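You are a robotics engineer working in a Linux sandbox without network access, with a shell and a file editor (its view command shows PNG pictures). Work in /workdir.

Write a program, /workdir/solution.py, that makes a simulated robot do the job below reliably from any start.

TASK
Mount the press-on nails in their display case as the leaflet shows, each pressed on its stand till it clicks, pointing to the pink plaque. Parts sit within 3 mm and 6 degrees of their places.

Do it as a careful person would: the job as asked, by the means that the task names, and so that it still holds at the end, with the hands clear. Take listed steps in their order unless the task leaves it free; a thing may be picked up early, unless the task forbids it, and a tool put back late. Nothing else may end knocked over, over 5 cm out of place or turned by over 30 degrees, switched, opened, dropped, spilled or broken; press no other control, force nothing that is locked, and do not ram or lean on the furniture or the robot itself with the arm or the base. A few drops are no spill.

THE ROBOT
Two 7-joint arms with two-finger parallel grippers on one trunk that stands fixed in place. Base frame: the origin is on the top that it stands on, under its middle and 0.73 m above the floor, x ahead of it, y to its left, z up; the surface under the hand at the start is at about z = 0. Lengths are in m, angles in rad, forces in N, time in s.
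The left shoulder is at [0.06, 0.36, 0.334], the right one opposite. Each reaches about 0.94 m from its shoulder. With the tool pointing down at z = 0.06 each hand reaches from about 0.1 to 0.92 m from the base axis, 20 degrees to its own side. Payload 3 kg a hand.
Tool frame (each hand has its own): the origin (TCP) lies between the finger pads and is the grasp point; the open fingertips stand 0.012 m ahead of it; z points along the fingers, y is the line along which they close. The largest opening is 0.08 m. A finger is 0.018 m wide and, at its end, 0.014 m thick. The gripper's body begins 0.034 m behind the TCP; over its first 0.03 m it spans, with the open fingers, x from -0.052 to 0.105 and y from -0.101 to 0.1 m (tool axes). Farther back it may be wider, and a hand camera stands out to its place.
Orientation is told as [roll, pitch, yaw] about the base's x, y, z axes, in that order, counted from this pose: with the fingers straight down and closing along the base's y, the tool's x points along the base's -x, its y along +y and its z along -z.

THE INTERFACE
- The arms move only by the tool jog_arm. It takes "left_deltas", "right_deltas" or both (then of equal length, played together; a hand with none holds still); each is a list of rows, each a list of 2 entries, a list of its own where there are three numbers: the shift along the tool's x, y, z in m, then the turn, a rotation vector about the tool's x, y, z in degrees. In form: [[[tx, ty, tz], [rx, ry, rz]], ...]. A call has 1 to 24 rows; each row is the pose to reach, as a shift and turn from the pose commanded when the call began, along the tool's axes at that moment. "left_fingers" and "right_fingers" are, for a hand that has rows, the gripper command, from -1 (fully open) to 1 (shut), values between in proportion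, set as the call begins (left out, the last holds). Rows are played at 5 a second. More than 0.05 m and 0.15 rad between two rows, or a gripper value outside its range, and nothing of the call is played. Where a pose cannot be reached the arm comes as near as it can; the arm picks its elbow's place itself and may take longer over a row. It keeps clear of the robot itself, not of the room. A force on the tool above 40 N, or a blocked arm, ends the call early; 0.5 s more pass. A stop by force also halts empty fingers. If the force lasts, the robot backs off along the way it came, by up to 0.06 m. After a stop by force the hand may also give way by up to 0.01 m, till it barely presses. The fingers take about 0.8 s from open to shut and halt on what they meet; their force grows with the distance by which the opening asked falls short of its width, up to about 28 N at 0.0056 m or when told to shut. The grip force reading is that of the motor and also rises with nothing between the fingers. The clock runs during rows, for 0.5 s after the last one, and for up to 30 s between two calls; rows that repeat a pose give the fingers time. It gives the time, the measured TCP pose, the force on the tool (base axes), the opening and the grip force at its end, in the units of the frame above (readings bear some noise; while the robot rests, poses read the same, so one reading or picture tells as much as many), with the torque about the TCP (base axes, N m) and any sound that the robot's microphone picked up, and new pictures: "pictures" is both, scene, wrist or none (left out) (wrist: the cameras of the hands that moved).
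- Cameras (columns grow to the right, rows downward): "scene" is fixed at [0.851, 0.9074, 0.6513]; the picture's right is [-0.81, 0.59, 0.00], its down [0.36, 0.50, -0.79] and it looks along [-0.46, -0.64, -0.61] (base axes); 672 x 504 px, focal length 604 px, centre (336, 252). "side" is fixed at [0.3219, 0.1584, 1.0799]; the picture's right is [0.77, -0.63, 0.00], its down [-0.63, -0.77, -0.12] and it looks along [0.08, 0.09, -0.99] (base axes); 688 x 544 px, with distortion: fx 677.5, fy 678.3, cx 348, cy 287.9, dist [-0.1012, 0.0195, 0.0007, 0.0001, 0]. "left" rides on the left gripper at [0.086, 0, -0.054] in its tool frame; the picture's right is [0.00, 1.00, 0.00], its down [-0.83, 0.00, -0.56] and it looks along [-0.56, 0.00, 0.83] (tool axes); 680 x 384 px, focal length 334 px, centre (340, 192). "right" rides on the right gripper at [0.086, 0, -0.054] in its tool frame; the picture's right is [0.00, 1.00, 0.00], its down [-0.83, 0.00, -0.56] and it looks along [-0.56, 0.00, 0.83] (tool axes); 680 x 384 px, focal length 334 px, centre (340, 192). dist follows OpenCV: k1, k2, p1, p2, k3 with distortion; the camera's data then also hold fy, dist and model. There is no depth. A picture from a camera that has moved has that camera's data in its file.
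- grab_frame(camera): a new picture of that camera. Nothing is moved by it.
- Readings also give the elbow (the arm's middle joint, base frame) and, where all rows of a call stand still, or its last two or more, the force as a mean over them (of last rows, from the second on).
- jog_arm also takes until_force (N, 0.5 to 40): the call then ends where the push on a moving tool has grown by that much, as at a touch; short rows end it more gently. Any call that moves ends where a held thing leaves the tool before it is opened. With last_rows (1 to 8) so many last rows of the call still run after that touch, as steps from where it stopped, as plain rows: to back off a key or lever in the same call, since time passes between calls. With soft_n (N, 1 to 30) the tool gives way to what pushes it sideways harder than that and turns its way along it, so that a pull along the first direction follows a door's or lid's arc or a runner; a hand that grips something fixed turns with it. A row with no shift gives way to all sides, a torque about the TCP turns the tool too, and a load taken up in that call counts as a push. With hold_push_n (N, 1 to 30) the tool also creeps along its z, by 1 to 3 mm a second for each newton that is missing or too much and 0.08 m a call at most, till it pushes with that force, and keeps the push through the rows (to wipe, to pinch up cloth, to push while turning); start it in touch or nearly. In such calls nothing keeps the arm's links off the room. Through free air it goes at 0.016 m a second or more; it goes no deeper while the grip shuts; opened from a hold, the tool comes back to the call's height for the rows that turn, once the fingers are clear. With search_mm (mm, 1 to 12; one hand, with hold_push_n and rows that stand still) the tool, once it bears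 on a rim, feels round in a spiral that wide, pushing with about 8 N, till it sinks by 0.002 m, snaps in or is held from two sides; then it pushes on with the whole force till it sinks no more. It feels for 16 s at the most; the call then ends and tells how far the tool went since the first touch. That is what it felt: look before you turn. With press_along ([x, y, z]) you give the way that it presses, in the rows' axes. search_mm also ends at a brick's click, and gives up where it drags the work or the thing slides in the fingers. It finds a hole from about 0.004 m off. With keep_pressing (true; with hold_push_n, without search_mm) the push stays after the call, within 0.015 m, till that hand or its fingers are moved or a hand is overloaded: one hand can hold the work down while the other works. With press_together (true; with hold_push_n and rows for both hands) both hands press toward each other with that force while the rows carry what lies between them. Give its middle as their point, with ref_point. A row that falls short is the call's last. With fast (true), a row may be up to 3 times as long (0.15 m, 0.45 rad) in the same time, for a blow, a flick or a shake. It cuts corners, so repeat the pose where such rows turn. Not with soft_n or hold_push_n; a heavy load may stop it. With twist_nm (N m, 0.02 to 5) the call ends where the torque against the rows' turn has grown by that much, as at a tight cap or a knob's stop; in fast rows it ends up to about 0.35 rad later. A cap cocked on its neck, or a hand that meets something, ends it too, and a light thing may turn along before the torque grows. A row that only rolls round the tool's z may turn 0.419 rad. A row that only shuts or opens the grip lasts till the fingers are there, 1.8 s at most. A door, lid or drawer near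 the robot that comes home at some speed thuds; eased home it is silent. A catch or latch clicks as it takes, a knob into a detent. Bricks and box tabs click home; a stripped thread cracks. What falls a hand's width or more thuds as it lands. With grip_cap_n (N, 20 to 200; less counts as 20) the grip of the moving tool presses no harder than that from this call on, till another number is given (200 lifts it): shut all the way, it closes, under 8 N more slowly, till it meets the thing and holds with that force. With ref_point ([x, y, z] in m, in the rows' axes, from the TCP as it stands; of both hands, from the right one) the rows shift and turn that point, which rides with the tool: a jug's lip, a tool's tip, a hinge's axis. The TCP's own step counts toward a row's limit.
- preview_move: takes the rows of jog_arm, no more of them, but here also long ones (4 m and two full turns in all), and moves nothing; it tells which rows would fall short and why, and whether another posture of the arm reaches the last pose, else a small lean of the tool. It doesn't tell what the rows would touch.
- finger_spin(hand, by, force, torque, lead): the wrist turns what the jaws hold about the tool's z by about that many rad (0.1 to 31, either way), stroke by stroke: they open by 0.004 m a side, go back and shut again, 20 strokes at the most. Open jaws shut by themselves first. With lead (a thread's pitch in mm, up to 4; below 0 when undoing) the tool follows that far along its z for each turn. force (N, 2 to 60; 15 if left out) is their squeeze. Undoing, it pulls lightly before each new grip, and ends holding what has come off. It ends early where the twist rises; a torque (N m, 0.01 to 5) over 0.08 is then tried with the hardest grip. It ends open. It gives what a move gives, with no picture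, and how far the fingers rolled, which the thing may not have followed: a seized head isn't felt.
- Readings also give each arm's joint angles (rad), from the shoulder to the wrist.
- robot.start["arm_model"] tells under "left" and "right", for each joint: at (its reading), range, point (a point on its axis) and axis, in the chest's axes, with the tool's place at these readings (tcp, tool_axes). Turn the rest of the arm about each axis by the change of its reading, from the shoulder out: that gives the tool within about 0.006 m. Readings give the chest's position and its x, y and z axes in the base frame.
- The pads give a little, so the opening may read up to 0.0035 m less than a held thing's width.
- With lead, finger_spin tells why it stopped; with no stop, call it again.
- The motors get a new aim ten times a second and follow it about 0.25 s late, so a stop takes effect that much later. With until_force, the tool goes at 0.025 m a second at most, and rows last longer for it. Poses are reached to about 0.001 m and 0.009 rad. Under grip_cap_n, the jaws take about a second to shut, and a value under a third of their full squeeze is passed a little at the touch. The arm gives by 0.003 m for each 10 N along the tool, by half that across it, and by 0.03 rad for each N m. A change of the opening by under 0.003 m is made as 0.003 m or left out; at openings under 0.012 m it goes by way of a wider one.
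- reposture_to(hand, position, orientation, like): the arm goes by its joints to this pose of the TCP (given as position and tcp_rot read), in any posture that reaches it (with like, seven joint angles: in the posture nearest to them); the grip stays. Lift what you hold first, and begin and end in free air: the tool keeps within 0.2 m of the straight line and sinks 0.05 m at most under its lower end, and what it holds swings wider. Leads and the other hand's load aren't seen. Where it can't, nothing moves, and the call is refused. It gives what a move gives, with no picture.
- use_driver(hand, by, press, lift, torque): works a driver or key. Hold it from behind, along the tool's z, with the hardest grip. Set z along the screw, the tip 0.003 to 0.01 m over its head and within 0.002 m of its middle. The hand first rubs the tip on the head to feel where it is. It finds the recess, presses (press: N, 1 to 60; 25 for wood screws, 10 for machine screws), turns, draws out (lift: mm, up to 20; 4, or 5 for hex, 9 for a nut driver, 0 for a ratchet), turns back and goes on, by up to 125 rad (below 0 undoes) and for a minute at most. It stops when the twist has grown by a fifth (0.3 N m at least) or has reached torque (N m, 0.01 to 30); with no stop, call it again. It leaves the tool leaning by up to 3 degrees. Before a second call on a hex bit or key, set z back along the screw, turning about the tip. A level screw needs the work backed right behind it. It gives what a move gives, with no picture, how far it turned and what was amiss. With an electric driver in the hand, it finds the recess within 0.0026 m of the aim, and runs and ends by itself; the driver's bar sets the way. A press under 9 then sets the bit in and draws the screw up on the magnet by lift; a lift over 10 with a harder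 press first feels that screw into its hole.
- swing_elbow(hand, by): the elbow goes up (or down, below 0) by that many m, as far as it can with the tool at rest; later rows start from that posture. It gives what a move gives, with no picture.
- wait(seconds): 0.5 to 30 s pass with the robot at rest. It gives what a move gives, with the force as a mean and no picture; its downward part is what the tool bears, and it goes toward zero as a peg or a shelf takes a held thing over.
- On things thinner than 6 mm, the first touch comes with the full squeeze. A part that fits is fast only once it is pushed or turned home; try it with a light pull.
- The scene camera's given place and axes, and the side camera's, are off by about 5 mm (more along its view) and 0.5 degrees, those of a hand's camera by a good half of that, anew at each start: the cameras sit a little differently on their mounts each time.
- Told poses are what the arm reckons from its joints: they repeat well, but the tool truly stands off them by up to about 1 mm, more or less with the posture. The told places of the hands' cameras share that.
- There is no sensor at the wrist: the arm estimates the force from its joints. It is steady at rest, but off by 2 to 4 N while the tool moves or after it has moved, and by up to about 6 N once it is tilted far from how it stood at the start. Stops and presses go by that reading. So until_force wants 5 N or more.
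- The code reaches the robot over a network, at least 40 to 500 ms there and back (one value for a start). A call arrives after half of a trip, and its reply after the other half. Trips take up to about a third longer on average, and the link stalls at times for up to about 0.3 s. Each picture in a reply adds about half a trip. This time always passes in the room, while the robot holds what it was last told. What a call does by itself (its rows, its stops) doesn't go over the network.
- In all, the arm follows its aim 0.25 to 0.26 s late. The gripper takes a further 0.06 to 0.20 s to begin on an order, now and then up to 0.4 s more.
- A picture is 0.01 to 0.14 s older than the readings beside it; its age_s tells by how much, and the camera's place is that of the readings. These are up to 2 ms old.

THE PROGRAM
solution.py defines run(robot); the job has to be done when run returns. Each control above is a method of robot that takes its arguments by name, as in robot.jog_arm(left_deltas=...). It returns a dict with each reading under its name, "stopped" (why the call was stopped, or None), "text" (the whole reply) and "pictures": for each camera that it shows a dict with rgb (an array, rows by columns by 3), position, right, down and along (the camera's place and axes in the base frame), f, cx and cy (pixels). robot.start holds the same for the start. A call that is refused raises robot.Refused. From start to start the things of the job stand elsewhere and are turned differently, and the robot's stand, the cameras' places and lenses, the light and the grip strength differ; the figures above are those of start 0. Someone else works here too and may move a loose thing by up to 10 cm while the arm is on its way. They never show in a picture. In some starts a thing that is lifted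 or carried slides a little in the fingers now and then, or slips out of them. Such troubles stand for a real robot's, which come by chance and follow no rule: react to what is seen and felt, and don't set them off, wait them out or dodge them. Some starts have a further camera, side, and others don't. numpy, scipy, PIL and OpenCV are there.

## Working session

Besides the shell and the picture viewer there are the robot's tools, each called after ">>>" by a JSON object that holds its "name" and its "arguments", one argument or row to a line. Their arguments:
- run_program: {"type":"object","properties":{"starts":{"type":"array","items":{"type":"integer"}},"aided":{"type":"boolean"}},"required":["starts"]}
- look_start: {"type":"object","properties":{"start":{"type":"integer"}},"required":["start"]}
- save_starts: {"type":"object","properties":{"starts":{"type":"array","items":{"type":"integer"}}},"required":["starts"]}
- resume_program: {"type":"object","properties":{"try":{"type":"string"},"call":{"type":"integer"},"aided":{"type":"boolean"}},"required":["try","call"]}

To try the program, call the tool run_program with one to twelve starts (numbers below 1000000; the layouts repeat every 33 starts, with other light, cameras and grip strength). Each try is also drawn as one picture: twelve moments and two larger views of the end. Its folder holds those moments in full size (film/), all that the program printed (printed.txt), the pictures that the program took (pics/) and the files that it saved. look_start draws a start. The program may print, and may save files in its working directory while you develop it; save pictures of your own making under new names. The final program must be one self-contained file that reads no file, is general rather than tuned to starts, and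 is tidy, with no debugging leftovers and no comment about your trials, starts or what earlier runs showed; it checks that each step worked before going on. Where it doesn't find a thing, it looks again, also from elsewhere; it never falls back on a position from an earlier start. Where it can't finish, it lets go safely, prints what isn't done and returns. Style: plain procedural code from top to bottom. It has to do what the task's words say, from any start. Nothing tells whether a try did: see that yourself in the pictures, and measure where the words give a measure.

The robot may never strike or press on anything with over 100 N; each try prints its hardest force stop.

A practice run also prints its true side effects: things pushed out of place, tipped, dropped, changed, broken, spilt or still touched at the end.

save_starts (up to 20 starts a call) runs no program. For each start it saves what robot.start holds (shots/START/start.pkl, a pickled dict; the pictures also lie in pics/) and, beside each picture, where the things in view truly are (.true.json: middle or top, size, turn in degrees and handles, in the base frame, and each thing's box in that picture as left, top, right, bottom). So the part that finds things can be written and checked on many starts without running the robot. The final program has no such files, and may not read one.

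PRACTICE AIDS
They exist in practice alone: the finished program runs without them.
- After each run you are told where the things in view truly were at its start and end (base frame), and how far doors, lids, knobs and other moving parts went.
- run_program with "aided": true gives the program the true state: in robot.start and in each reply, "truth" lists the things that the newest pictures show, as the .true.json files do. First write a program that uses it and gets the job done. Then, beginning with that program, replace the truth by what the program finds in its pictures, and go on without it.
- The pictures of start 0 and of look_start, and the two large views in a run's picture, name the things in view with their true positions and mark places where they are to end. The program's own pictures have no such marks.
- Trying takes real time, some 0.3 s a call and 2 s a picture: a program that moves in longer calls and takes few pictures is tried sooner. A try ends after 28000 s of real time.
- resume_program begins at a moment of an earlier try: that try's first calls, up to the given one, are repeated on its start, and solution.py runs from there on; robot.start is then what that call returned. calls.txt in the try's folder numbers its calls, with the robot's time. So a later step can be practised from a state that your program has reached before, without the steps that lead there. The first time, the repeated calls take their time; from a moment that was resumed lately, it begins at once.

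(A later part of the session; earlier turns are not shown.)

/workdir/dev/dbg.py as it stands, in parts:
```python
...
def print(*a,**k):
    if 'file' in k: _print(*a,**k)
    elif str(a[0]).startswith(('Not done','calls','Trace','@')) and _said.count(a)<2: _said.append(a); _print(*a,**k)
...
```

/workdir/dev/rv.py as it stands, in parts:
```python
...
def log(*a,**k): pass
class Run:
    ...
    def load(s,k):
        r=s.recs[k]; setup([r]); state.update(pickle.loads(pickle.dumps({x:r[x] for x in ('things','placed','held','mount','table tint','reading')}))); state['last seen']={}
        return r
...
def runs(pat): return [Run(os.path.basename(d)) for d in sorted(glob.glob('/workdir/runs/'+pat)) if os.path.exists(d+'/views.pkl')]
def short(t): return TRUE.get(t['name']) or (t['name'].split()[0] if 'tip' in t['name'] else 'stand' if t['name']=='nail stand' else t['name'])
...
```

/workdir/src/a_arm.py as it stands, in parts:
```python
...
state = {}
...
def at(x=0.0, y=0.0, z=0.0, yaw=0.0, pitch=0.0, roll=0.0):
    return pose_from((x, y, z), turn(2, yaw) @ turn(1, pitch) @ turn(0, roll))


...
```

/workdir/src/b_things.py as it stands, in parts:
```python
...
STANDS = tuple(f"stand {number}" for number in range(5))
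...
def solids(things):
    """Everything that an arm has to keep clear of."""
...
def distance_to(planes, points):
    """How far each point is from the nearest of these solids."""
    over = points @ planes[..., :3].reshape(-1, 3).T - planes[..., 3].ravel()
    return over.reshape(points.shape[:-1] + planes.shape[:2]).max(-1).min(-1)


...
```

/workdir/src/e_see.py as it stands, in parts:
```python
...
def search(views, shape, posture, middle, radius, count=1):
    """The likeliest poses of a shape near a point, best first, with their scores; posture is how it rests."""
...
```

```bash
cd /workdir; cat src/f_find.py; cat dev/dbg.py dev/build.py dev/exp_snap.py dev/ed.py
```

```text
# ---------------------------------------------------------------- finding things

def look(hand):
    return make_view(act("grab_frame", camera=hand)["pictures"][hand], hand)


def view_from(hand, target, distance, leans=(0.59, 0.4, 0.2), yaws=np.arange(0, 6.2, math.pi / 6)):
    """Look at a point from the handiest posture; gives a list with that view, or an empty one."""
    held = state["held"]
    planes, options = solids(without(state["things"], held and held["name"])), []
    for yaw in yaws:
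        for rank, lean in enumerate(leans):
            tool = at(*target, yaw, lean) @ DOWNWARD @ at(*-placed(CAMERA, (0, 0, distance)))
            if ball_gap([tool], carried_balls(hand), planes) > 0.02:
                options += [(cost + 0.4 * rank + 0.15 * np.linalg.norm(joints - joints_of(hand)), joints)
                            for joints, cost in zip(*usable_postures(hand, tool, planes))]
    if not options:
        return []
    travel(hand, min(options, key=lambda option: option[0])[1])
    return [look(hand)]


def learn_camera(hand):
    """Look at the fingers at several openings, over the table."""
    for along in (0.65, 0.4, 0.15):
        if hand in state["calibrated"] or state["held"]:
            return
        views = view_from(hand, room_point(along * (1 if hand == state["near"] else 0.6), 0.05), 0.44)
        for opening in (0.012, 0.03):
            set_fingers(hand, opening)
            views.append(look(hand))
        state["mount"][hand] = CAMERA
        if calibrate(hand, views) > 0.4:
            state["calibrated"].add(hand)
        set_fingers(hand, 0.08)


def looking_hand():
    """The hand to look with, its camera ready."""
    hand = state["held"]["hand"] if state["held"] else state["near"]
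    learn_camera(hand)
    if not state["held"] and width_of(hand) < 0.07:
        set_fingers(hand, 0.08)
    return hand


def looks_of(name):
    """A thing's shape as it shows close up: the cover's rim, a stand down to its hole, the base with what is in it."""
    if name == "cover":
        return COVER_RIM
    if name in STANDS and name in state["placed"]:
        return [part("gold", rings((0.011, 0.0075)))] + shape_of(name)[1:]
    if name != "base":
        return shape_of(name)
    inside = without(state["placed"], "cover")
    holes = [hole for index, hole in enumerate(shape_of(name)[3:]) if stand_in(index) is None]
    return shape_of(name)[:3] + holes + [part(tint, placed(place, points)) for other, place in inside.items()
                                         for tint, points, _ in looks_of(other)]


def stand_in(index):
    """The stand that is seated in a hole."""
    return next((name for name, place in state["placed"].items() if name in STANDS and apart(place, seat(index)) < 0.01), None)


def note(name, pose):
    """Take down where a thing is; what is set in the base goes with it."""
    state["things"][name] = pose
    if name == "base":
        state["things"].update({other: pose @ place for other, place in state["placed"].items()})


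def play_of(name, pose, shift):
    """How far a resting thing may be from where it is thought to be, as shifts and turns in its own axes."""
    if name in STANDS:
        return [shift, shift, 0.0005, 0, 0, 0] if is_upright(pose) else [0.001, shift, shift, 40 * shift, 0.05, 0]
    if name in NAILS:
        return [shift, shift, 0.0005, 0.003, 0.003, 30 * shift]
    return [shift, shift, 0.0005, 0.002, 0.002, 5 * shift]


def rivals(name, pose):
    """The poses for which this one is easily taken."""
    if name in NAILS and not is_on_rib(pose):
        return turned(pose, 2) + turned(pose @ at(pitch=math.pi), 2)
    return turned(pose, 2 if name in ("leaflet", *NAILS) else 1)


def guesses(name, views, middle, radius):
    """The likely poses of a thing near a point, in all the ways in which it may rest."""
    things, fell = state["things"], name in state["last seen"]
    shape = shape_of(name) if name == "cover" else looks_of(name)
    rests = [at(z=ON_RIB if name in NAILS else 0)]
    if name in NAILS and fell:
        rests += [at(z=0.003), at(z=0.071)]
    if name in STANDS and fell:
        rests += [LYING, at(z=0.016) @ LYING]
    found = [(score, pose, rest) for rest in rests for pose, score in search(views, shape, rest, middle, radius, 1 + 2 * fell)]
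    log("guesses", name, ["%.2f" % entry[0] for entry in found])
    ground = solids({other: things[other] for other in ("leaflet", "base", "rack", "cover") if other in things})
    poses = []
    for score, pose, rest in found:
        if score > max(0.18, 0.7 * max(entry[0] for entry in found)):
            if name in NAILS and not fell or is_on_rib(pose):
                poses.append(pose)
            if fell and name in NAILS + STANDS:
                floor = floor_under(placed(pose, (0, 0, 0.015 * (name in STANDS))) + (0, 0, 0.04), ground)
                poses.append(at(z=floor + (0.003 if name in NAILS else 0 if is_upright(pose) else LYING[2, 3]) - pose[2, 3]) @ pose)
            elif name not in NAILS:
                poses += turned(pose, 2 if name == "base" else 1)
    return poses


def uncluttered(name, views):
    """The views without the things that could be taken for this one or that hide it."""
    others = ["leaflet"] + (["base"] if name == "cover" else [*STANDS] if name in STANDS else [])
    others += [other for other in NAILS + STANDS if is_held(other)]
    views = hiding(views, *(other for other in others if other != name))
    for view, rib in itertools.product(views, free_ribs(state["things"]) if name == "white" else ()):
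        blank_out(view, placed(rib, RIB))
    return views


def is_face_up(name, views, pose):
    """Only a nail's top side has a pattern on it."""
    middle = [[x * width_across(name) * np.interp(y, (-0.012, -0.004), (0.05, 0.25)), y, 0.002]
              for y in np.linspace(-0.012, 0.01, 23) for x in np.linspace(-1, 1, 7)]
    tint = shape_of(name)[0][0]
    return all(np.percentile(sample(view["tints"][tint], project(view, placed(pose, middle))[None]), 8) < 0.25 for view in views)


def mistakes(name, pose):
    """How often a thing was thought to be at this place and wasn't."""
    return min(2, sum(other == name and apart(pose, place) < 0.012 for other, place in state["mistaken"]))


def best_fit(name, views, shape, poses, shift, reaches):
    """Fit a thing from several poses and their rivals; gives the best agreement and its pose."""
    fits = [fit(views, shape, guess, play_of(name, guess, shift), reaches) for pose in poses for guess in rivals(name, pose)]
    log("fits", name, ["%.2f" % agreement(views, shape, pose) for pose in fits])
    fits = sorted(((agreement(views, shape, pose) - 0.1 * mistakes(name, pose), pose) for pose in fits), key=lambda entry: -entry[0])
    if not fits:
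        return 0, None
    share, best = fits[0]
    if name in NAILS and not is_on_rib(best):
        face_up = is_face_up(name, views, best)
        best = next((pose for _, pose in fits if (pose[2, 2] > 0) == face_up and apart(pose, best) < 0.01), best)
    return share, best


def find(name, views, middle, radius):
    """Look for a thing near a point in views from above."""
    views = uncluttered(name, views)
    if name in STANDS and name not in state["last seen"]:
        views = hiding(views, "rack")
    least = 0.08 if name == "cover" else 0.2
    if name == "white" and name in state["last seen"]:
        views, least = hiding(views, "base"), 0.35
    shift, reaches = (0.03, (60, 40, 40, 25, 25, 12, 8, 5, 3)) if name == "leaflet" else (0.006, (12, 8, 5, 3, 3))
    shape = shape_of(name) if name == "cover" else looks_of(name)
    share, pose = best_fit(name, views, shape, guesses(name, views, middle, radius), shift, reaches)
    if share > least:
        note(name, pose)
        before = state["last seen"].get(name, pose)
        state["home"][name] = pose @ inverse(before) @ state["home"].get(name, before)
        log("found", name, error=(name, pose))


def missing():
    return [name for name in ("leaflet", "base", "rack", "cover", *STANDS, *NAILS) if name not in state["things"]]


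def survey(hand, offset):
    """Look over the whole table for the things whose places aren't known."""
    things, views = state["things"], []
    for along, inward in ((0.68, -0.07), (0.68, 0.18), (0.4, 0.18), (0.12, 0.18), (0.12, -0.07), (0.4, -0.07)):
        views += view_from(hand, room_point(along + offset[0], inward + offset[1]), 0.44)
    if "leaflet" not in things:
        facing = math.atan2(state["inward"][1], state["inward"][0]) + np.array([0, -0.3, 0.3])
        views += view_from(hand, room_point(0.45 + offset[0], 0.42, 0.1), 0.5, (0, -0.2, 0.2), facing)
    for name in missing():
        if name == "leaflet":
            find(name, views, room_point(0.45, 0.45), 0.25)
        elif name not in NAILS or name in state["last seen"]:
            find(name, views, room_point(0.42, 0.08), 0.56)
        elif "rack" in things:
            find(name, views, things["rack"][:3, 3], 0.09)


def find_nearby(name):
    """Look for a thing round the place where it was last seen."""
    middle = state["last seen"][name][:3, 3] * (1, 1, 0)
    views = views_round(middle, 0.3)
    if views:
        find(name, views, middle, 0.2)


def find_missing():
    """Look for what isn't known, at last everywhere and from other sides; a small thing that has strayed gets a second look."""
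    things, lost = state["things"], [name for name in missing() if name in state["last seen"]]
    for name in lost:
        find_nearby(name)
    for offset in ((0, 0), (0.1, -0.07), (-0.1, 0.05)):
        if missing():
            survey(looking_hand(), offset)
    for name in lost:
        if name in things and has_fallen(name) and apart(things[name], state["last seen"][name]) > 0.06:
            forget(name)
            find_nearby(name)
            if name not in things:
                state["mistaken"].append((name, state["last seen"][name]))
    if missing():
        raise Trouble("can't find the " + ", ".join(missing()))


def confirm(name, views):
    """Fit a thing anew to one close view or two; raises Trouble if it isn't there."""
    views, guess, shape = uncluttered(name, views), state["things"][name], looks_of(name)
    shift, reaches = 0.004 / len(views), (20, 12, 8, 5, 3, 3, 2, 2, 2)[2 * len(views) - 2:]
    share, pose = best_fit(name, views, shape, [guess], shift, reaches)
    if name == "base" and len(views) == 1:
        rival_share, rival = best_fit(name, views, shape, [guess @ at(PITCH), guess @ at(-PITCH)], shift, reaches)
        pose = rival if rival_share > share + 0.12 else pose
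    share = agreement(views[-1:], shape[2:] if name == "cover" and len(views) > 1 else shape, pose)
    log("confirm", name, "agreement %.2f" % share, "moved", between(guess, pose), error=(name, pose))
    if share < (0.15 if is_held("cover") or "cover" in state["placed"] or has_fallen(name) else 0.28):
        if name in NAILS and is_on_rib(guess):
            forget("rack")
        if has_fallen(name):
            state["mistaken"].append((name, guess))
        forget(name)
        raise Trouble(f"the {name} isn't where it was")
    note(name, pose)
    return pose


def sits_askew(name, view, guess, level_share):
    """Whether the held nail fits the picture far better when it is tilted."""
    for pitch, roll in ((0, 0), (0.3, 0), (-0.3, 0), (0, 0.3), (0, -0.3)):
        pose = fit([view], shape_of(name), guess @ at(pitch=pitch, roll=roll), [0.0003, 0.001, 0.001, 0.15, 0.15, 0.05],
                   (10, 6, 4, 3, 2, 2, 2))
        if (agreement([view], shape_of(name), pose) > max(level_share + 0.14, 0.45)
                and np.linalg.norm(between(guess, pose)[3:5]) > 0.15):
            return True
    return False


def check_hold(view):
    """See how the held thing sits between the fingers, where it may have slid or swung."""
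    held = state["held"]
    name, guess = held["name"], view["tool"] @ inverse(held["as taken"])
    play = ([0.0003, 0.0002, 0.003, 0.005, 0.005, 0] if name in STANDS else
            [0.0003, 0.0008, 0.002, 0.02, 0.01, 0.05] if name in NAILS else [0.003, 0.0003, 0.003, 0.002, 0.05, 0.005])
    fits = [fit([view], looks_of(name), at(z=-sunk) @ guess, play, (10, 6, 4, 3, 2, 2, 2)) for sunk in (0, 0.005, 0.01, 0.015)]
    shares = [agreement([view], looks_of(name), pose) for pose in fits]
    pose = fits[np.argmax(shares - 0.03 * np.arange(4))]
    log("in hand", name, "agreement %.2f %.2f" % (shares[0], max(shares[1:])), "moved", between(guess, pose), error=(name, pose))
    if name in NAILS and state["askew"].count(name) < 2 and sits_askew(name, view, guess, max(shares)):
        state["askew"].append(name)
        held["tries"] = 0
        raise Trouble(f"the {name} nail sits askew in the fingers")
    if max(shares) > 0.25:
        held["hold"] = inverse(pose) @ view["tool"]
        state["things"][name] = pose
    elif name == "cover":
        raise Trouble("the cover has shifted in the fingers")


def views_round(point, distance):
    """Two views of a point from above, from different sides."""
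    hand = looking_hand()
    return [view for side in (1, -1) for view in view_from(hand, point + side * 0.2 * distance * state["along"], distance)]


def views_across(point, distance):
    """Slanting views of a point over the base from its front and its back, in which the nails stand out against the table."""
    hand, yaw = looking_hand(), yaw_of(state["things"]["base"])
    views = [view for side in (1, -1) for view in
             view_from(hand, point, distance, (-0.2, 0, 0.2), yaw + side * math.pi / 2 + np.array([0, 0.4, -0.4, 0.8, -0.8]))]
    return views or views_round(point, distance)


def is_in_place(name, views):
    """Whether the pictures show a part where it was set."""
    expected = state["things"][name]
    pose = fit(views, looks_of(name), expected, [0.003, 0.003, 0.0003, 0.005, 0.005, 0.1 * (name not in STANDS)], (10, 6, 4, 3, 2, 2))
    share, off = agreement(views, looks_of(name), pose), between(expected, pose)
    log("placed", name, "agreement %.2f" % share, off, error=(name, expected))
    return share > 0.22 and np.linalg.norm(off[:2]) < 0.003 and abs(off[5]) < 0.1


def check_placed(name, views):
    """Make sure that a part sits in its place; in case of doubt, look again from close by."""
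    if views and is_in_place(name, views):
        return
    views = (views_across if name in NAILS else views_round)(state["things"][name][:3, 3], 0.2)
    confirm("base", views)
    if not is_in_place(name, views):
        forget(name)
        raise Trouble(f"the {name} isn't in its place")


def inspect_base():
    """Make sure that everything that was set in the base is still there."""
    views = views_round(placed(state["things"]["base"], (0, 0, 0.03)), 0.26)
    confirm("base", views)
    for index, nail in enumerate(NAILS):
        if stand_in(index):
            check_placed(nail if nail in state["placed"] else stand_in(index), views)
    state["inspected"] = True


# ---- development only
import pickle, time, traceback
TRUE={'nail display base':'base','clear cover':'cover','leaflet':'leaflet','nail drying block':'rack'}
def short(t): return TRUE.get(t['name']) or (t['name'].split()[0] if 'tip' in t['name'] else 'stand' if t['name']=='nail stand' else t['name'])
class Logged:
    def __init__(s,r): s.r=r; s.start=r.start; s.Refused=r.Refused; s.n=0; s.pic=0; s.f=open('log.txt','w'); s.truth=r.start.get('truth') or []; s.views=[]
    def __getattr__(s,name):
        def f(**kw):
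            s.n+=1
            a={k:((len(v),np.round(v[-1],4).tolist()) if k.endswith('deltas') else np.round(v,3).tolist() if isinstance(v,(list,float)) else v) for k,v in kw.items() if k not in('hand','orientation')}
            try: r=getattr(s.r,name)(**kw)
            except s.Refused as e:
                print(s.n,name,a,'REFUSED',e,file=s.f,flush=True); raise
            h='left' if 'left' in str(kw) else 'right'
            extra=[l for l in r['text'].split('\n') if not l.startswith(('left_','left e','left j','right_','right e','right j','chest','time','stops so'))]
            if name=='grab_frame':
                s.pic+=1; print(s.n,'picture',s.pic,h,file=s.f,flush=True)
                if 'truth' in r: s.truth=r['truth']+[t for t in s.truth if t['name'] not in [u['name'] for u in r['truth']]]
                s.views.append(dict(n=s.n,hand=h,reading={k:v for k,v in state['reading'].items() if k not in('pictures','text','truth')},truth=r.get('truth'),**{k:pickle.loads(pickle.dumps(state[k])) for k in state if k not in ('robot','reading','rng')}))
                pickle.dump(s.views,open('views.pkl','wb'))
            else: print(s.n,name,h[0],a,'->',r.get('time'),r.get(h+'_position'),r.get(h+'_tcp_rot'),'F',r.get(h+'_wrist_force'),'w',r.get(h+'_width'),r.get(h+'_joint angles'),[e[:200] for e in extra],file=s.f,flush=True)
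            return r
        return f
def fmt(a): return '[%.1f %.1f %.1f mm %.1f %.1f %.1f deg]'%(*a[:3]*1000,*np.degrees(a[3:])) if isinstance(a,np.ndarray) and a.shape==(6,) else np.round(a,4) if isinstance(a,(float,np.ndarray)) else a
def log(*a,error=None):
    a=[fmt(x) for x in a]
    if error and getattr(state['robot'],'truth',None):
        name,pose=error; pts=placed(pose,points_of(name)); c=pose[:3,3] if name in NAILS else placed(pose,(points_of(name).min(0)+points_of(name).max(0))/2)
        ts=[t for t in state['robot'].truth if short(t)==name.split()[0]]
        if ts:
            t=min(ts,key=lambda t:np.linalg.norm(c-t['centre'])); d=1000*(c-t['centre'])
            a.append('| err %.1f %.1f %.1f yaw %.0f tilt %.0f true tilt %s'%(*d,0 if name in STANDS else math.degrees(wrap(yaw_of(pose)-math.radians(t['yaw']))),math.degrees(math.acos(min(pose[2,2],1))),t.get('tilt')))
    print('#',*a,file=state['robot'].f,flush=True)
_run=run
import builtins; _print=builtins.print
_said=[]
def print(*a,**k):
    if 'file' in k: _print(*a,**k)
    elif str(a[0]).startswith(('Not done','calls','Trace','@')) and _said.count(a)<2: _said.append(a); _print(*a,**k)
def run(robot):
    t=time.time(); c=time.process_time(); r=Logged(robot)
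    try: _run(r)
    except Exception: print(traceback.format_exc()[-700:]); print(traceback.format_exc(),file=r.f,flush=True)
    print('calls',r.n,'pics',r.pic,'real %.0f cpu %.0f'%(time.time()-t,time.process_time()-c))
# no arguments: the final program (log lines removed); "dbg ...": with logging
import sys,glob,re
text=''.join(open(p).read() for p in sorted(glob.glob('/workdir/src/*.py')))
if 'dbg' not in sys.argv: text=''.join(l for l in text.splitlines(True) if not re.match(r'\s*log\(',l))
open('/workdir/solution.py','w').write(text+''.join(open('/workdir/dev/%s.py'%a).read() for a in sys.argv[1:]))

def true_of(n):
    return next((t for t in state['robot'].truth if short(t)==n),None)
_press=press_on; _tried=set()
def press_on(hand, tool):
    held=state['held']; n=held['name']
    if n in _tried: return _press(hand,tool)
    _tried.add(n); seed=int(abs(state['robot'].start['left_position'][0])*1e4)+int(abs(state['robot'].start['right_position'][0])*1e4)
    kind=('y+','y-','x','roll','pitch')[(NAILS.index(n)+seed)%5]; sg=1 if (seed//5)%2 else -1
    goal=tool@inverse(held['hold']); look(hand); out=[]
    for k in (5,4,3,2,1,0):
        off={'y+':at(y=.0007*k),'y-':at(y=-.0007*k),'x':at(x=sg*.0005*k),'roll':at(0,.0018,.003,pitch=sg*.045*k)@at(0,-.0018,-.003),'pitch':at(0,.0018,.003,roll=sg*.045*k)@at(0,-.0018,-.003)}[kind]
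        t=goal@off@held['hold']
        jog(hand,at(z=.013)@t,at(z=.008)@t,step=.003); home_in(hand,at(z=.008)@t,.0003,.0003)
        f0=state['reading'][hand+'_wrist_force'][2]
        touch_down(hand,.014,5); aim=state['aim'][hand]; z0=tool_of(hand)[2,3]; w=width_of(hand)
        for _ in range(12):
            aim=at(*.6*(t-tool_of(hand))[:2,3],-.0012)@aim; jog(hand,aim); F=state['reading'][hand+'_wrist_force'][2]-f0
            log('exp',n,kind,sg,k,between(goal,tool_of(hand)@inverse(held['hold'])),'F %.1f'%F,'w',width_of(hand),'g',state['reading'][hand+'_grasp_force'],state['clicked'])
            if state['clicked'] or F>16 or tool_of(hand)[2,3]<z0-.0022 or abs(width_of(hand)-w)>.0003: break
        if state['clicked']:
            jog(hand, pose_from(tool_of(hand)[:3, 3], aim[:3, :3])); return
        jog(hand,at(z=.008)@t,step=.003); look(hand); log('exp tilt',true_of(n)['tilt'],between(state['things'][n],at(*true_of(n)['centre'])))
    _press(hand,tool)
def sub(p,old,new):
    s=open(p).read(); assert s.count(old)==1,(p,old,s.count(old)); open(p,'w').write(s.replace(old,new))
def cut(p,a,b,new):
    s=open(p).read(); i=s.index(a); j=s.index(b,i); open(p,'w').write(s[:i]+new+s[j:])
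A,B,C,D,E,F,G=['/workdir/src/%s.py'%n for n in 'a_arm b_things c_plan d_move e_see f_find g_job'.split()]
```

```bash
cd /workdir; ls | head -30; ls runs 2>/dev/null | tail -15; cat dev/tr.sh dev/ev.sh dev/lg.sh dev/pv.py dev/st.py dev/rv.py | head -120
```

```text
dev
old
pics
runs
shots
solution.py
src
start0
038_start7
038_start8
038_start9
039_start16
039_start17
039_start18
039_start19
039_start20
039_start21
039_start22
039_start23
039_start24
039_start25
039_start26
039_start27
#!/bin/bash
# tr.sh run start... : troubles, repeated ones folded
r=$1; shift
for s in "$@"; do echo "== $s"; grep -n "TROUBLE" runs/${r}_start$s/log.txt | sed -E 's/# TROUBLE //; s/stopped in row [0-9]+ \((left|right) hand\): the force on the tool/F/; s/stand in hole/hole/' | cut -c1-${W:-80} | awk -F: '{k=$0; sub(/^[0-9]+:/,"",k); if(k==p){n++}else{if(NR>1)printf "%s%s | ",q,(n>1?" x"n:""); q=$0;p=k;n=1}} END{if(NR)print q,(n>1?" x"n:"")}' | cut -c1-${M:-900}; done
#!/bin/bash
# ev.sh run from to : events between two log lines
grep -n -E "^# (plan|make|found|hand over|meeting|TROUBLE|carry cost inf|after grip${X:+|$X})" runs/$1/log.txt | awk -F: -v a=$2 -v b=$3 '$1>=a && $1<=b' | sed -E 's/:# / /; s/after grip \[[^]]*\]/grip/; s/true tilt/T/; s/agreement //; s/ mm / /; s/ deg//' | cut -c1-${W:-110} | head -${4:-30}
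#!/bin/bash
# lg.sh run pattern before after [max] : compact log excerpt
grep -E -B${3:-0} -A${4:-0} -m${5:-99} "$2" runs/$1/log.txt | sed -E "s/'(left|right)_//g; s/jog_arm/jog/; s/reposture_to/rep/; s/; the commanded pose is now the measured one//; s/, /,/g; s/'like': \[[^]]*\]//; s/ w ([0-9.]+) \[[^]]*\]/ w \1/; s/'deltas': //; s/deltas': //" | cut -c1-${W:-260}
# pv.py run k... : crops around the hand of logged pictures (k = picture number as in the log)
from rv import *
r=Run(sys.argv[1]); ims=[]; Z=float(os.environ.get('Z',1.5)); B=[int(x) for x in os.environ.get('B','190,110,300,240').split(',')]
for k in map(int,sys.argv[2:]):
    v=r.view(k-1); th=state['things']; items=[(looks_of(n),th[n]) for n in th if n in os.environ.get('N','').split(',')]
    ims.append(draw(v,items,B,Z))
    if os.environ.get('T'): ims.append(cv2.resize(tint_pic(v)[B[1]:B[1]+B[3],B[0]:B[0]+B[2]],None,fx=Z,fy=Z))
n=int(os.environ.get('C',3)); ims+=[0*ims[0]]*(-len(ims)%n)
cv2.imwrite('/tmp/v.png',np.vstack([np.hstack(ims[i:i+n]) for i in range(0,len(ims),n)]))
# restore the whole state of a logged run at picture k (1-based)
from rv import *
import off
def restore(name,k):
    r=Run(name); rec=r.recs[k-1]; setup([rec]); state.update(pickle.loads(pickle.dumps({x:rec[x] for x in rec if x not in('n','hand','truth')})))
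    state.setdefault('askew',[]); state.setdefault('setbacks',0); state.setdefault('mistaken',[]); state.setdefault('fumbles',collections.Counter()); return r
def refind(r,name,ks,radius=.2):
    st=dict(state); vs=[r.view(k-1) for k in ks]; state.update(st); find(name,vs,state['last seen'][name][:3,3]*(1,1,0),radius); return vs
def loud():
    def log(*a,**k): print('  #',*a)
    off.log=log
# replay of logged views
from off import *
import os
def log(*a,**k): pass
class Run:
    def __init__(s,name):
        s.d='/workdir/runs/'+name; s.recs=pickle.load(open(s.d+'/views.pkl','rb'))
        s.files=[f for f in sorted(glob.glob(s.d+'/pics/*.png')) if '/000_' not in f]; s.log=open(s.d+'/log.txt').read().split('\n')
        s.after={}; k=None
        for l in s.log:
            m=re.match(r'\d+ picture (\d+)',l)
            if m: k=int(m[1])-1; s.after[k]=[]
            elif l.startswith('#') and k is not None: s.after[k].append(l[2:])
    def load(s,k):
        r=s.recs[k]; setup([r]); state.update(pickle.loads(pickle.dumps({x:r[x] for x in ('things','placed','held','mount','table tint','reading')}))); state['last seen']={}
        return r
    def view(s,k):
        r=s.load(k); v=make_view(load_pic(s.files[k]),r['hand']); v['hand']=r['hand']; v['truth']=r['truth']; return v
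    def where(s,pat): return [k for k,a in s.after.items() if any(re.search(pat,l) for l in a)]
def runs(pat): return [Run(os.path.basename(d)) for d in sorted(glob.glob('/workdir/runs/'+pat)) if os.path.exists(d+'/views.pkl')]
def short(t): return TRUE.get(t['name']) or (t['name'].split()[0] if 'tip' in t['name'] else 'stand' if t['name']=='nail stand' else t['name'])
def truth_of(v,name,pose):
    c=pose[:3,3] if name in NAILS else placed(pose,(points_of(name).min(0)+points_of(name).max(0))/2)
    ts=[t for t in v['truth'] or [] if short(t)==name.split()[0]]
    if not ts: return None,None
    t=min(ts,key=lambda t:np.linalg.norm(c-t['centre'])); return t,1000*(c-t['centre'])
def in_tool(v,e):
    t=v['tool']; x=t[:2,0]/np.linalg.norm(t[:2,0]); return np.array([e[:2]@x,e[:2]@t[:2,1],e[2]])
```

```bash
cd /workdir; ls runs/039_start20 runs/039_start20/pics | head -14; M=1200 dev/tr.sh 039 20 22; grep -n "TROUBLE" runs/039_start20/log.txt | head -3
```

```text
runs/039_start20:
calls.txt
film
film.png
log.txt
pics
printed.txt
solution.py
views.pkl

runs/039_start20/pics:
000_left.json
000_left.png
000_right.json
== 20
358:red nail the red slipped out of the fingers | 900:red nail the fingers didn't get the red  x3
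== 22
116:hole 1 the stand 2 slipped out of the fingers x2 | 468:red nail the red slipped out of the fingers | 533:red nail the red isn't where it was | 596:red nail the right hand fell short: F changed by as much as was asked; the c | 627:red nail the left hand fell short: F changed by as much as was asked; the co | 704:red nail the red isn't where it was x4 | 937:red nail can't find the red 
358:# TROUBLE red nail the red slipped out of the fingers
900:# TROUBLE red nail the fingers didn't get the red
937:# TROUBLE red nail the fingers didn't get the red
```

```bash
cd /workdir; dev/ev.sh 039_start20 355 940 60; cd dev; python3 - <<'E'
from rv import *
r=Run('039_start20')
p=None
for k,rec in enumerate(r.recs):
    t=[t for t in rec['truth'] or [] if short(t)=='red']
    if t:
        c=np.round(t[0]['centre'],3).tolist()
        if c!=p: print(k+1,rec['n'],c,t[0]['yaw'],t[0].get('tilt'))
        p=c
print({n:np.round(r.recs[-1]['things'][n][:2,3],3).tolist() for n in ('rack','base','cover')})
E
```

```text
358 TROUBLE red nail the red slipped out of the fingers
370 found red | err 0.8 -0.2 0.4 yaw 1 tilt 180 T 180
382 make way red inf -> 30.0 None
383 plan red right cost 0.9 lean -0.00
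407 found red | err 1.2 0.6 0.5 yaw -1 tilt 180 T 180
414 found red | err 0.9 0.1 0.6 yaw -1 tilt 180 T 180
426 make way red inf -> 30.0 None
427 plan red left cost 2.2 lean -0.30
450 found red | err 1.2 0.4 0.5 yaw 2 tilt 180 T 180
457 found red | err 1.0 0.3 0.4 yaw 1 tilt 180 T 180
469 make way red inf -> 30.0 None
470 plan red left cost 1.5 lean -0.00
492 found red | err 0.9 0.2 0.5 yaw 0 tilt 180 T 180
499 found red | err 0.8 0.7 0.5 yaw 0 tilt 180 T 180
511 make way red inf -> 30.0 None
512 plan red left cost 0.7 lean -0.00
534 found red | err 0.8 -0.3 0.4 yaw 1 tilt 180 T 180
546 make way red inf -> 30.0 None
547 plan red left cost 0.3 lean -0.00
569 found red | err 0.5 0.4 0.6 yaw 1 tilt 180 T 180
581 make way red inf -> 30.0 None
582 plan red left cost 0.2 lean -0.00
604 found red | err 1.3 0.1 0.4 yaw 2 tilt 180 T 180
616 make way red inf -> 30.0 None
617 plan red left cost 1.4 lean -0.00
641 found red | err 0.8 0.5 0.4 yaw -0 tilt 180 T 180
648 found red | err 0.7 0.4 0.5 yaw 1 tilt 180 T 180
660 make way red inf -> 30.0 None
661 plan red left cost 1.0 lean -0.00
683 found red | err 1.6 0.4 0.6 yaw -0 tilt 180 T 180
690 found red | err 1.5 0.4 0.5 yaw 0 tilt 180 T 180
702 make way red inf -> 30.0 None
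703 plan red left cost 1.1 lean -0.00
725 found red | err 1.4 -0.1 0.1 yaw 2 tilt 180 T 180
737 make way red inf -> 30.0 None
738 plan red left cost 1.4 lean -0.00
760 found red | err 0.7 0.5 -1.0 yaw -1 tilt 180 T 161
772 make way red inf -> 30.0 None
773 plan red left cost 2.1 lean -0.00
780 make way red inf -> 30.0 None
781 plan red left cost 2.0 lean -0.00
792 make way red inf -> 30.0 None
793 plan red left cost 0.6 lean -0.00
815 found red | err 1.3 -0.6 0.0 yaw -2 tilt 180 T 170
822 found red | err 1.1 -0.7 0.0 yaw -1 tilt 180 T 170
834 make way red inf -> 30.0 None
835 plan red left cost 1.5 lean -0.00
842 make way red inf -> 30.0 None
843 plan red left cost 1.7 lean -0.00
865 found red | err 1.2 0.7 -0.1 yaw -3 tilt 180 T 171
872 found red | err 1.0 0.5 0.1 yaw -1 tilt 180 T 171
884 plan red left cost 0.9 lean 0.15
898 grip 0.0109
900 TROUBLE red nail the fingers didn't get the red
909 found red | err 1.4 0.1 -0.0 yaw -0 tilt 180 T 180
921 plan red left cost 1.0 lean -0.15
935 grip 0.0111
937 TROUBLE red nail the fingers didn't get the red
1 5 [0.245, 0.024, 0.03] -166.0 0
43 196 [0.163, 0.044, 0.013] 12.0 180
49 216 [0.156, 0.042, 0.013] 12.0 180
57 238 [0.171, -0.009, 0.013] 12.0 180
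65 261 [0.175, -0.012, 0.013] 17.0 180
79 301 [0.177, -0.014, 0.013] 17.0 180
85 319 [0.174, -0.016, 0.013] 17.0 180
91 339 [0.173, -0.02, 0.013] 16.0 180
99 361 [0.174, -0.021, 0.013] 16.0 180
107 383 [0.161, -0.023, 0.003] 14.0 180
113 401 [0.164, -0.025, 0.004] 16.0 161
122 429 [0.164, -0.025, 0.003] 17.0 170
131 455 [0.171, -0.045, 0.003] 15.0 171
139 478 [0.17, -0.045, 0.003] 16.0 180
{'rack': [0.215, 0.056], 'base': [0.272, 0.322], 'cover': [0.502, 0.215]}
```

```bash
cd /workdir; sed -n '383,402p;547,564p' runs/039_start20/log.txt | sed -E "s/'(left|right)_//g; s/jog_arm/jog/; s/reposture_to/rep/; s/; the commanded pose is now the measured one//; s/, /,/g; s/'like': \[[^]]*\]//; s/ w ([0-9.]+) \[[^]]*\]/ w \1/; s/'deltas': //; s/deltas': //" | cut -c1-290
```

```text
# plan red right cost 0.9 lean -0.00
203 rep l {'position': [0.193,0.838,0.289],} -> 378.5 [0.192,0.8379,0.2895] [-0.009,0.007,0.499] F [2.5,0.1,1.3] w 0.0801 []
204 rep r {'position': [0.164,0.044,0.119],} -> 381.3 [0.1636,0.0439,0.1192] [-0.002,0.002,-2.913] F [1.3,1.1,1.3] w 0.0104 []
205 jog r {(2,[[0.0,0.0,0.0],[0.0,0.0,0.0]]),fingers': 1.0} -> 382.8 [0.1637,0.0437,0.1192] [-0.003,0.002,-2.914] F [1.2,1.2,1.5] w 0.0 []
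206 picture 47 right
# fits red ['0.88','0.62','0.48','0.44']
# confirm red agreement 0.88 moved [-0.1 -0.8 0.1 mm 0.0 0.0 -2.1 deg] | err 0.5 0.5 0.3 yaw 3 tilt 180 true tilt 180
207 jog r {(5,[[-0.0001,-0.0008,0.0701],[0.0013,0.0072,-2.0944]]),'until_force': 12} -> 387.0 [0.1632,0.0444,0.0488] [-0.002,0.0,-2.877] F [0.5,-0.7,1.4] w 0.0 []
208 picture 48 right
# fits red ['0.82','0.40','0.35','0.36']
# confirm red agreement 0.73 moved [-0.1 -0.1 -0.0 mm 0.0 0.0 0.1 deg] | err 0.3 0.6 0.4 yaw 3 tilt 180 true tilt 180
209 jog r {(4,[[-0.0001,-0.0001,0.012],[0.0003,0.0176,0.107]]),'until_force': 12} -> 389.0 [0.1633,0.0443,0.0368] [-0.002,0.0,-2.877] F [0.0,0.9,0.0] w 0.0 []
210 jog r {(13,[[-0.0,0.0,0.018],[0.0,0.0,0.0]]),'until_force': 6} -> 391.2 [0.1634,0.0448,0.0287] [-0.002,0.0,-2.877] F [0.5,1.3,2.4] w 0.0 ["stopped in row 7 (right hand): the force on the tool changed by as much as was asked; the commanded pose now lies on the row's line,as far along as
# before grip [-0.1 0.1 -0.4 mm -0.1 0.0 0.1 deg]
211 jog r {(20,[[0.1202,0.0012,0.001],[0.0,0.004,1.9874]]),'until_force': 15} -> 397.1 [0.2802,0.0741,0.0278] [0.0,-0.002,-2.91] F [1.2,0.5,0.7] w 0.0 []
212 jog r {(6,[[0.0,-0.0002,-0.0923],[0.0,0.0,0.0]])} -> 399.0 [0.2798,0.0747,0.1197] [0.0,-0.002,-2.91] F [1.6,0.9,1.1] w 0.0 []
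213 rep r {'position': [0.324,-0.32,0.331],} -> 402.1 [0.3245,-0.3203,0.3307] [0.007,0.005,0.745] F [2.9,2.0,-0.6] w 0.0 []
214 rep l {'position': [0.269,0.722,0.151],} -> 403.6 [0.2688,0.722,0.1508] [-0.173,0.16,0.683] F [2.6,-0.5,-0.1] w 0.0801 []
215 rep l {'position': [0.357,0.136,0.207],} -> 406.9 [0.3569,0.1363,0.2072] [-0.002,0.588,0.527] F [3.8,-0.3,-0.8] w 0.0801 []
216 picture 49 left
# plan red left cost 0.3 lean -0.00
290 rep l {'position': [0.176,-0.012,0.119],} -> 550.2 [0.175,-0.0124,0.1186] [-0.002,0.003,-2.835] F [2.7,-0.3,1.5] w 0.0801 []
291 jog l {(2,[[0.0,0.0,0.0],[0.0,0.0,0.0]]),fingers': 1.0} -> 552.1 [0.1753,-0.0123,0.119] [0.0,0.003,-2.833] F [2.1,-1.0,1.5] w 0.0 []
292 picture 77 left
# fits red ['0.86','0.48','0.42','0.39']
# confirm red agreement 0.86 moved [-0.6 -0.2 0.1 mm 0.0 0.0 -1.3 deg] | err 0.2 -0.3 0.3 yaw 2 tilt 180 true tilt 180
293 jog l {(5,[[-0.0006,-0.0002,0.0701],[0.0009,0.0084,-1.3465]]),'until_force': 12} -> 556.2 [0.175,-0.0119,0.0489] [-0.002,0.004,-2.807] F [1.7,-1.6,2.0] w 0.0 []
294 picture 78 left
# fits red ['0.70','0.44','0.36','0.37']
# confirm red agreement 0.50 moved [0.0 -0.1 0.4 mm 0.0 0.0 -0.7 deg] | err 0.2 -0.2 -0.1 yaw 3 tilt 180 true tilt 180
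295 jog l {(4,[[0.0,-0.0001,0.0124],[0.0026,0.0018,-0.7245]]),'until_force': 12} -> 558.2 [0.1747,-0.0122,0.0369] [-0.002,0.003,-2.799] F [1.8,-1.3,1.6] w 0.0 []
296 jog l {(13,[[-0.0,0.0,0.018],[0.0,0.0,0.0]]),'until_force': 6} -> 560.3 [0.1752,-0.0122,0.0285] [-0.002,0.003,-2.799] F [1.8,0.7,0.4] w 0.0 ["stopped in row 7 (left hand): the force on the tool changed by as much as was asked; the commanded pose now lies on the row's line,as far along 
# before grip [-0.0 -0.2 -0.2 mm -0.1 -0.2 -0.1 deg]
297 jog l {(20,[[-0.0092,0.12,0.0007],[-0.0062,0.0041,2.071]]),'until_force': 15} -> 561.8 [0.1773,-0.0186,0.0286] [0.0,0.002,-2.799] F [0.1,-1.2,2.4] w 0.0 ["stopped in row 3 (left hand): the force on the tool changed by as much as was asked; the commanded pose now lies on the row's line,
298 jog l {(6,[[0.0002,0.0,-0.0914],[0.0,0.0,0.0]])} -> 563.7 [0.1769,-0.0178,0.1187] [-0.002,0.002,-2.799] F [0.8,-1.1,0.6] w 0.0 []
299 jog l {(2,[[0.0,0.0,0.0],[0.0,0.0,0.0]]),fingers': -1.0} -> 565.4 [0.1769,-0.0179,0.1186] [-0.002,0.003,-2.799] F [0.9,-1.1,0.6] w 0.0801 []
300 rep l {'position': [0.22,-0.016,0.207],} -> 568.2 [0.2198,-0.0163,0.2073] [0.0,0.588,-1.574] F [0.9,-1.7,0.0] w 0.0801 []
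301 picture 79 left
```

```bash
cd /workdir; for r in 033 036 037 038 039; do for d in runs/${r}_start*; do [ -f $d/log.txt ] && echo -n "$(basename $d | sed 's/start//'): $(grep 'slipped out' $d/log.txt | sed -E 's/.* the (.*) slipped.*/\1/; s/stand /s/' | tr '\n' ',') | "; done; echo; done | cut -c1-600
```

```text
033_0:  | 033_1:  | 033_10: s3, | 033_12:  | 033_2:  | 033_3: s1,s4,s0,red, | 033_4: red, | 033_5: s1, | 033_6:  | 033_7: s3, | 033_8: s0, | 033_9:  | 
036_10:  | 036_11: red, | 036_13:  | 036_29:  | 
037_11:  | 037_13: purple, | 037_29:  | 
038_1:  | 038_10:  | 038_14:  | 038_15: s0,s4,white, | 038_2:  | 038_3:  | 038_4: s0,s1, | 038_5: red, | 038_6:  | 038_7: s3, | 038_8: s3,s3,s3,s3,red,purple,purple, | 038_9: green, | 
039_16:  | 039_17: purple, | 039_18: red,blue,white, | 039_19:  | 039_20: red, | 039_21:  | 039_22: s2,s2,red, | 039_23:  | 039_24:  | 039_25: red, | 039_26: blue, | 039_27:  | 
```

```bash
cd /workdir; for d in runs/03[678]_start*; do grep -A40 -E "make way (red|blue|white|purple|green) inf -> 30.0 None" $d/log.txt | grep -E "^# (make way|plan|after grip|TROUBLE|found)" | sed -E 's/after grip \[[^]]*\]/grip/; s/true tilt/T/; s/# //; s/\| err.*T/T/' | tr '\n' ';' | cut -c1-700 | sed "s|^|$(basename $d): |" ; echo; done | grep -v '^$' | head; M=700 dev/tr.sh 038 2 4 5 7 8
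```

```text
036_start11: make way red inf -> 30.0 None;TROUBLE the red is out of reach;make way red inf -> 30.0 None;TROUBLE the red is out of reach;make way red inf -> 30.0 None;TROUBLE the red is out of reach;make way red inf -> 30.0 None;TROUBLE the red is out of reach;make way red inf -> 30.0 None;TROUBLE the red is out of reach;make way red inf -> 30.0 None;TROUBLE the red is out of reach;make way red inf -> 30.0 None;TROUBLE the red is out of reach;make way red inf -> 30.0 None;TROUBLE the red is out of reach;plan blue right cost 0.5 lean -0.00;grip 0.0124;TROUBLE the left hand fell short: stopped in row 11 (left hand): the force on the tool changed by as much as was asked (hand on the other arm); the commande
038_start4: make way blue inf -> 30.0 None;plan blue right cost 1.2 lean -0.00;grip 0.0243;
038_start8: make way purple inf -> 30.0 None;TROUBLE purple nail the purple is out of reach;make way purple inf -> 30.0 None;TROUBLE purple nail the purple is out of reach;make way purple inf -> 30.0 None;TROUBLE purple nail the purple is out of reach;make way purple inf -> 30.0 None;TROUBLE purple nail the purple is out of reach;make way purple inf -> 30.0 None;TROUBLE purple nail the purple is out of reach;
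038_start9: make way green inf -> 30.0 None;plan green left cost 1.0 lean -0.00;grip 0.0274;TROUBLE green nail the green slipped out of the fingers;found green T 180;make way green inf -> 30.0 None;plan green left cost 0.8 lean -0.00;grip 0.0274;found green T 180;
== 2
429:blue nail the blue nail didn't click | 435:blue nail the right hand fell short: F changed by as much as was asked; the   x18
== 4
197:hole 3 the stand 0 slipped out of the fingers | 327:hole 4 the stand 3 doesn't go in | 374:hole 5 the stand 1 slipped out of the fingers | 621:blue nail the place for the blue is out of reach | 772:blue nail the fingers didn't get the blue | 860:blue nail the left hand fell short: out of reach | 861:blue nail there is no clear way for the left arm | 892:blue nail can't find the blue x2 | 952:blue nail there is no clear way for the left arm 
== 5
333:red nail the red slipped out of the fingers | 385:red nail can't find the red  x4
== 7
232:hole 4 the right hand fell short: out of reach | 247:hole 4 the right hand fell short: F changed by as much as was asked; the com x2 | 280:hole 4 the stand 3 slipped out of the fingers | 649:purple nail the purple nail didn't click x2 | 748:purple nail the right hand fell short: F changed by as much as was asked; th  x16
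== 8
95:hole 1 the stand 3 slipped out of the fingers x4 | 535:hole 5 the right hand fell short: out of reach | 582:red nail the red slipped out of the fingers | 680:red nail the fingers didn't get the red | 899:purple nail the purple nail didn't click | 904:purple nail the right hand fell short: F changed by as much as was asked; th | 907:purple nail the purple slipped out of the fingers | 954:purple nail the stand 2 isn't in its place | 1264:purple nail the purple nail didn't click | 1266:purple nail the purple slipped out of the fingers | 1317:purple nail can't find the purple | 1356:purple nail the stand 2 isn't in its place | 1385:hole 4 the left arm was stopped on its way: stopped (left han
```

```bash
cd /workdir; cat > dev/hist.py <<'E'
# hist.py run name... : where things truly were over the pictures of a run
from rv import *
r=Run(sys.argv[1]); p={}
for k,rec in enumerate(r.recs):
    for n in sys.argv[2:]:
        for t in [t for t in rec['truth'] or [] if short(t)==n][:1]:
            c=np.array(t['centre'])
            if n not in p or np.linalg.norm(c-p[n])>.0025: print('pic',k+1,'call',rec['n'],n,np.round(c,3).tolist(),t['yaw'],t.get('tilt'),end=' | '); p[n]=c
print()
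E
dev/ev.sh 039_start22 465 940 30; cd dev; python3 hist.py 039_start22 red rack | cut -c1-900
```

```text
466 grip 0.0157
468 TROUBLE red nail the red slipped out of the fingers
477 found red | err -0.9 -0.0 -7.5 yaw 128 tilt 0 T 52
489 make way red inf -> 30.0 None
490 plan red right cost 3.0 lean -0.00
512 found red | err 0.7 0.9 -19.0 yaw 106 tilt 0 T 67
524 plan red left cost 0.8 lean -0.00
533 TROUBLE red nail the red isn't where it was
557 found red | err 0.4 4.5 -19.0 yaw -101 tilt 0 T 67
569 plan red left cost 1.8 lean -0.00
579 plan red left cost 0.8 lean -0.00
586 plan red right cost 0.0 lean -0.00
596 TROUBLE red nail the right hand fell short: stopped in row 5 (right hand): the force on the tool changed b
605 found cover | err -2.5 1.9 0.1 yaw -180 tilt 0 T 0
617 plan red left cost 1.7 lean -0.00
627 TROUBLE red nail the left hand fell short: stopped in row 4 (left hand): the force on the tool changed by 
638 found cover | err 0.9 -0.3 -0.0 yaw -180 tilt 0 T 0
650 make way red 7.7 -> 1.9 cover
651 plan cover right cost 0.2 lean -0.00
664 grip 0.054
682 found cover | err -1.2 -0.3 -0.3 yaw -178 tilt 0 T 0
694 plan red left cost 0.8 lean -0.00
704 TROUBLE red nail the red isn't where it was
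742 found red | err 7.5 3.4 -19.0 yaw 128 tilt 0 T 66
754 plan red right cost 0.0 lean -0.00
760 TROUBLE red nail the red isn't where it was
797 found red | err 13.2 -2.1 -19.0 yaw 117 tilt 0 T 66
809 plan red left cost 0.9 lean -0.00
818 TROUBLE red nail the red isn't where it was
856 found red | err 12.7 -1.0 -19.0 yaw -50 tilt 0 T 66
pic 1 call 7 red [0.577, -0.267, 0.03] -42.0 0 | pic 1 call 7 rack [0.568, -0.31, 0.016] -42.0 0 | pic 62 call 269 red [0.565, -0.283, 0.02] -48.0 52 | pic 68 call 287 red [0.53, -0.19, 0.022] -46.0 67 | pic 68 call 287 rack [0.531, -0.222, 0.016] -43.0 0 | 
```

```bash
cd /workdir/dev; cat > drops.py <<'E'
# drops.py pattern : when things slipped and how they came to lie
from rv import *
for r in runs(sys.argv[1]):
    for i,l in enumerate(r.log):
        m=re.search(r'the (stand|\w+)( \d)? slipped out',l)
        if not m: continue
        c=next(x for x in r.log[i::-1] if re.match(r'\d+ ',x)); n=int(c.split()[0]); z=re.search(r'-> \S+ \[(\S+), (\S+), (\S+)\]',c)
        since=next(j for j in range(i) if 'after grip' in r.log[i-j] or 'hand over' in r.log[i-j])
        recs=[x for x in r.recs if x['n']>n][:6]; out=None
        for rec in recs:
            th=rec['things']; ts=[t for t in rec['truth'] or [] if short(t)==m[1]]
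            ts=[t for t in ts if all(np.linalg.norm(th[s][:2,3]-t['centre'][:2])>.02 for s in STANDS if s in th and m[1]=='stand' and s!='stand'+m[2])]
            if ts:
                t=ts[0]; c3=np.array(t['centre']); near=[(round(1000*float(distance_to(solids({'leaflet':at(9),k:th[k]})[6:7],c3*(1,1,0)))),k) for k in ('rack','base','cover') if k in th]
                out=(round(c3[2],3),t.get('tilt'),min(near),'r%.2f'%np.linalg.norm(c3[:2])); break
        print(r.d.split('/')[-1].replace('start',''),m[1],c.split()[1][:3],'+%d'%since,z and z[3][:5],out)
E
python3 - <<'E'
s=open('/workdir/dev/drops.py').read().replace("for r in runs(sys.argv[1]):\n","for r in runs(sys.argv[1]):\n    r.load(0); state['free ribs']=[]\n"); open('/workdir/dev/drops.py','w').write(s)
E
python3 drops.py '03[3-9]*' 2>&1 | head -50
```

```text
033_10 stand jog +3 0.115 (np.float64(0.007), 103, (96, 'base'), 'r0.62')
033_3 stand jog +12 0.115 (np.float64(0.023), 0, (109, 'base'), 'r0.46')
033_3 stand rep +6 0.135 (np.float64(0.007), 103, (86, 'base'), 'r0.64')
033_3 stand rep +6 0.101 (np.float64(0.007), 103, (93, 'cover'), 'r0.49')
033_3 red jog +13 0.118 (np.float64(0.003), 180, (80, 'base'), 'r0.44')
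033_4 red jog +13 0.092 (np.float64(0.003), 180, (145, 'base'), 'r0.64')
033_5 stand rep +5 0.114 (np.float64(0.007), 103, (65, 'cover'), 'r0.61')
033_7 stand jog +3 0.112 (np.float64(0.007), 103, (109, 'cover'), 'r0.52')
033_8 stand rep +5 0.138 (np.float64(0.007), 103, (42, 'base'), 'r0.42')
036_11 red rep +6 0.196 (np.float64(0.003), 180, (10, 'rack'), 'r0.57')
037_13 purple jog +3 0.101 (np.float64(0.003), 1, (163, 'base'), 'r0.31')
038_15 stand rep +6 0.116 (np.float64(0.007), 103, (15, 'cover'), 'r0.36')
038_15 stand jog +3 0.114 (np.float64(0.007), 103, (37, 'rack'), 'r0.59')
038_15 white rep +5 0.135 (np.float64(0.003), 180, (18, 'cover'), 'r0.53')
038_4 stand rep +6 0.114 (np.float64(0.023), 0, (18, 'cover'), 'r0.54')
038_4 stand jog +7 0.094 (np.float64(0.007), 103, (215, 'cover'), 'r0.45')
038_5 red rep +5 0.147 (np.float64(0.338), 50, (356, 'rack'), 'r0.46')
038_7 stand rep +68 0.122 (np.float64(0.007), 103, (72, 'cover'), 'r0.44')
038_8 stand jog +3 0.114 (np.float64(0.007), 103, (24, 'base'), 'r0.36')
038_8 stand jog +13 0.037 (np.float64(0.007), 103, (61, 'rack'), 'r0.62')
038_8 stand jog +7 0.043 (np.float64(0.007), 103, (104, 'cover'), 'r0.41')
038_8 stand jog +3 0.105 (np.float64(0.007), 103, (166, 'cover'), 'r0.34')
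038_8 red rep +5 0.132 (np.float64(0.013), 180, (-10, 'rack'), 'r0.64')
038_8 purple rep +42 0.137 (np.float64(0.003), 180, (118, 'base'), 'r0.41')
038_8 purple jog +34 0.119 (np.float64(0.316), 160, (163, 'cover'), 'r0.45')
038_9 green jog +2 0.016 (np.float64(0.003), 180, (43, 'base'), 'r0.45')
039_17 purple jog +92 0.064 (np.float64(-0.727), 180, (945, 'rack'), 'r1.31')
039_18 red rep +29 0.124 (np.float64(0.003), 180, (74, 'base'), 'r0.30')
039_18 blue rep +45 0.151 (np.float64(0.003), 180, (129, 'base'), 'r0.42')
039_18 white jog +3 0.102 (np.float64(0.003), 180, (62, 'base'), 'r0.29')
039_20 red rep +6 0.097 (np.float64(0.013), 180, (-8, 'rack'), 'r0.17')
039_22 stand rep +5 0.117 (np.float64(0.023), 0, (23, 'base'), 'r0.23')
039_22 stand rep +6 0.125 (np.float64(0.007), 103, (63, 'base'), 'r0.47')
039_22 red jog +2 0.043 (np.float64(0.02), 52, (-10, 'rack'), 'r0.63')
039_25 red rep +5 0.133 (np.float64(0.003), 1, (21, 'cover'), 'r0.38')
039_26 blue jog +52 0.059 (np.float64(0.328), 68, (363, 'base'), 'r0.45')
```

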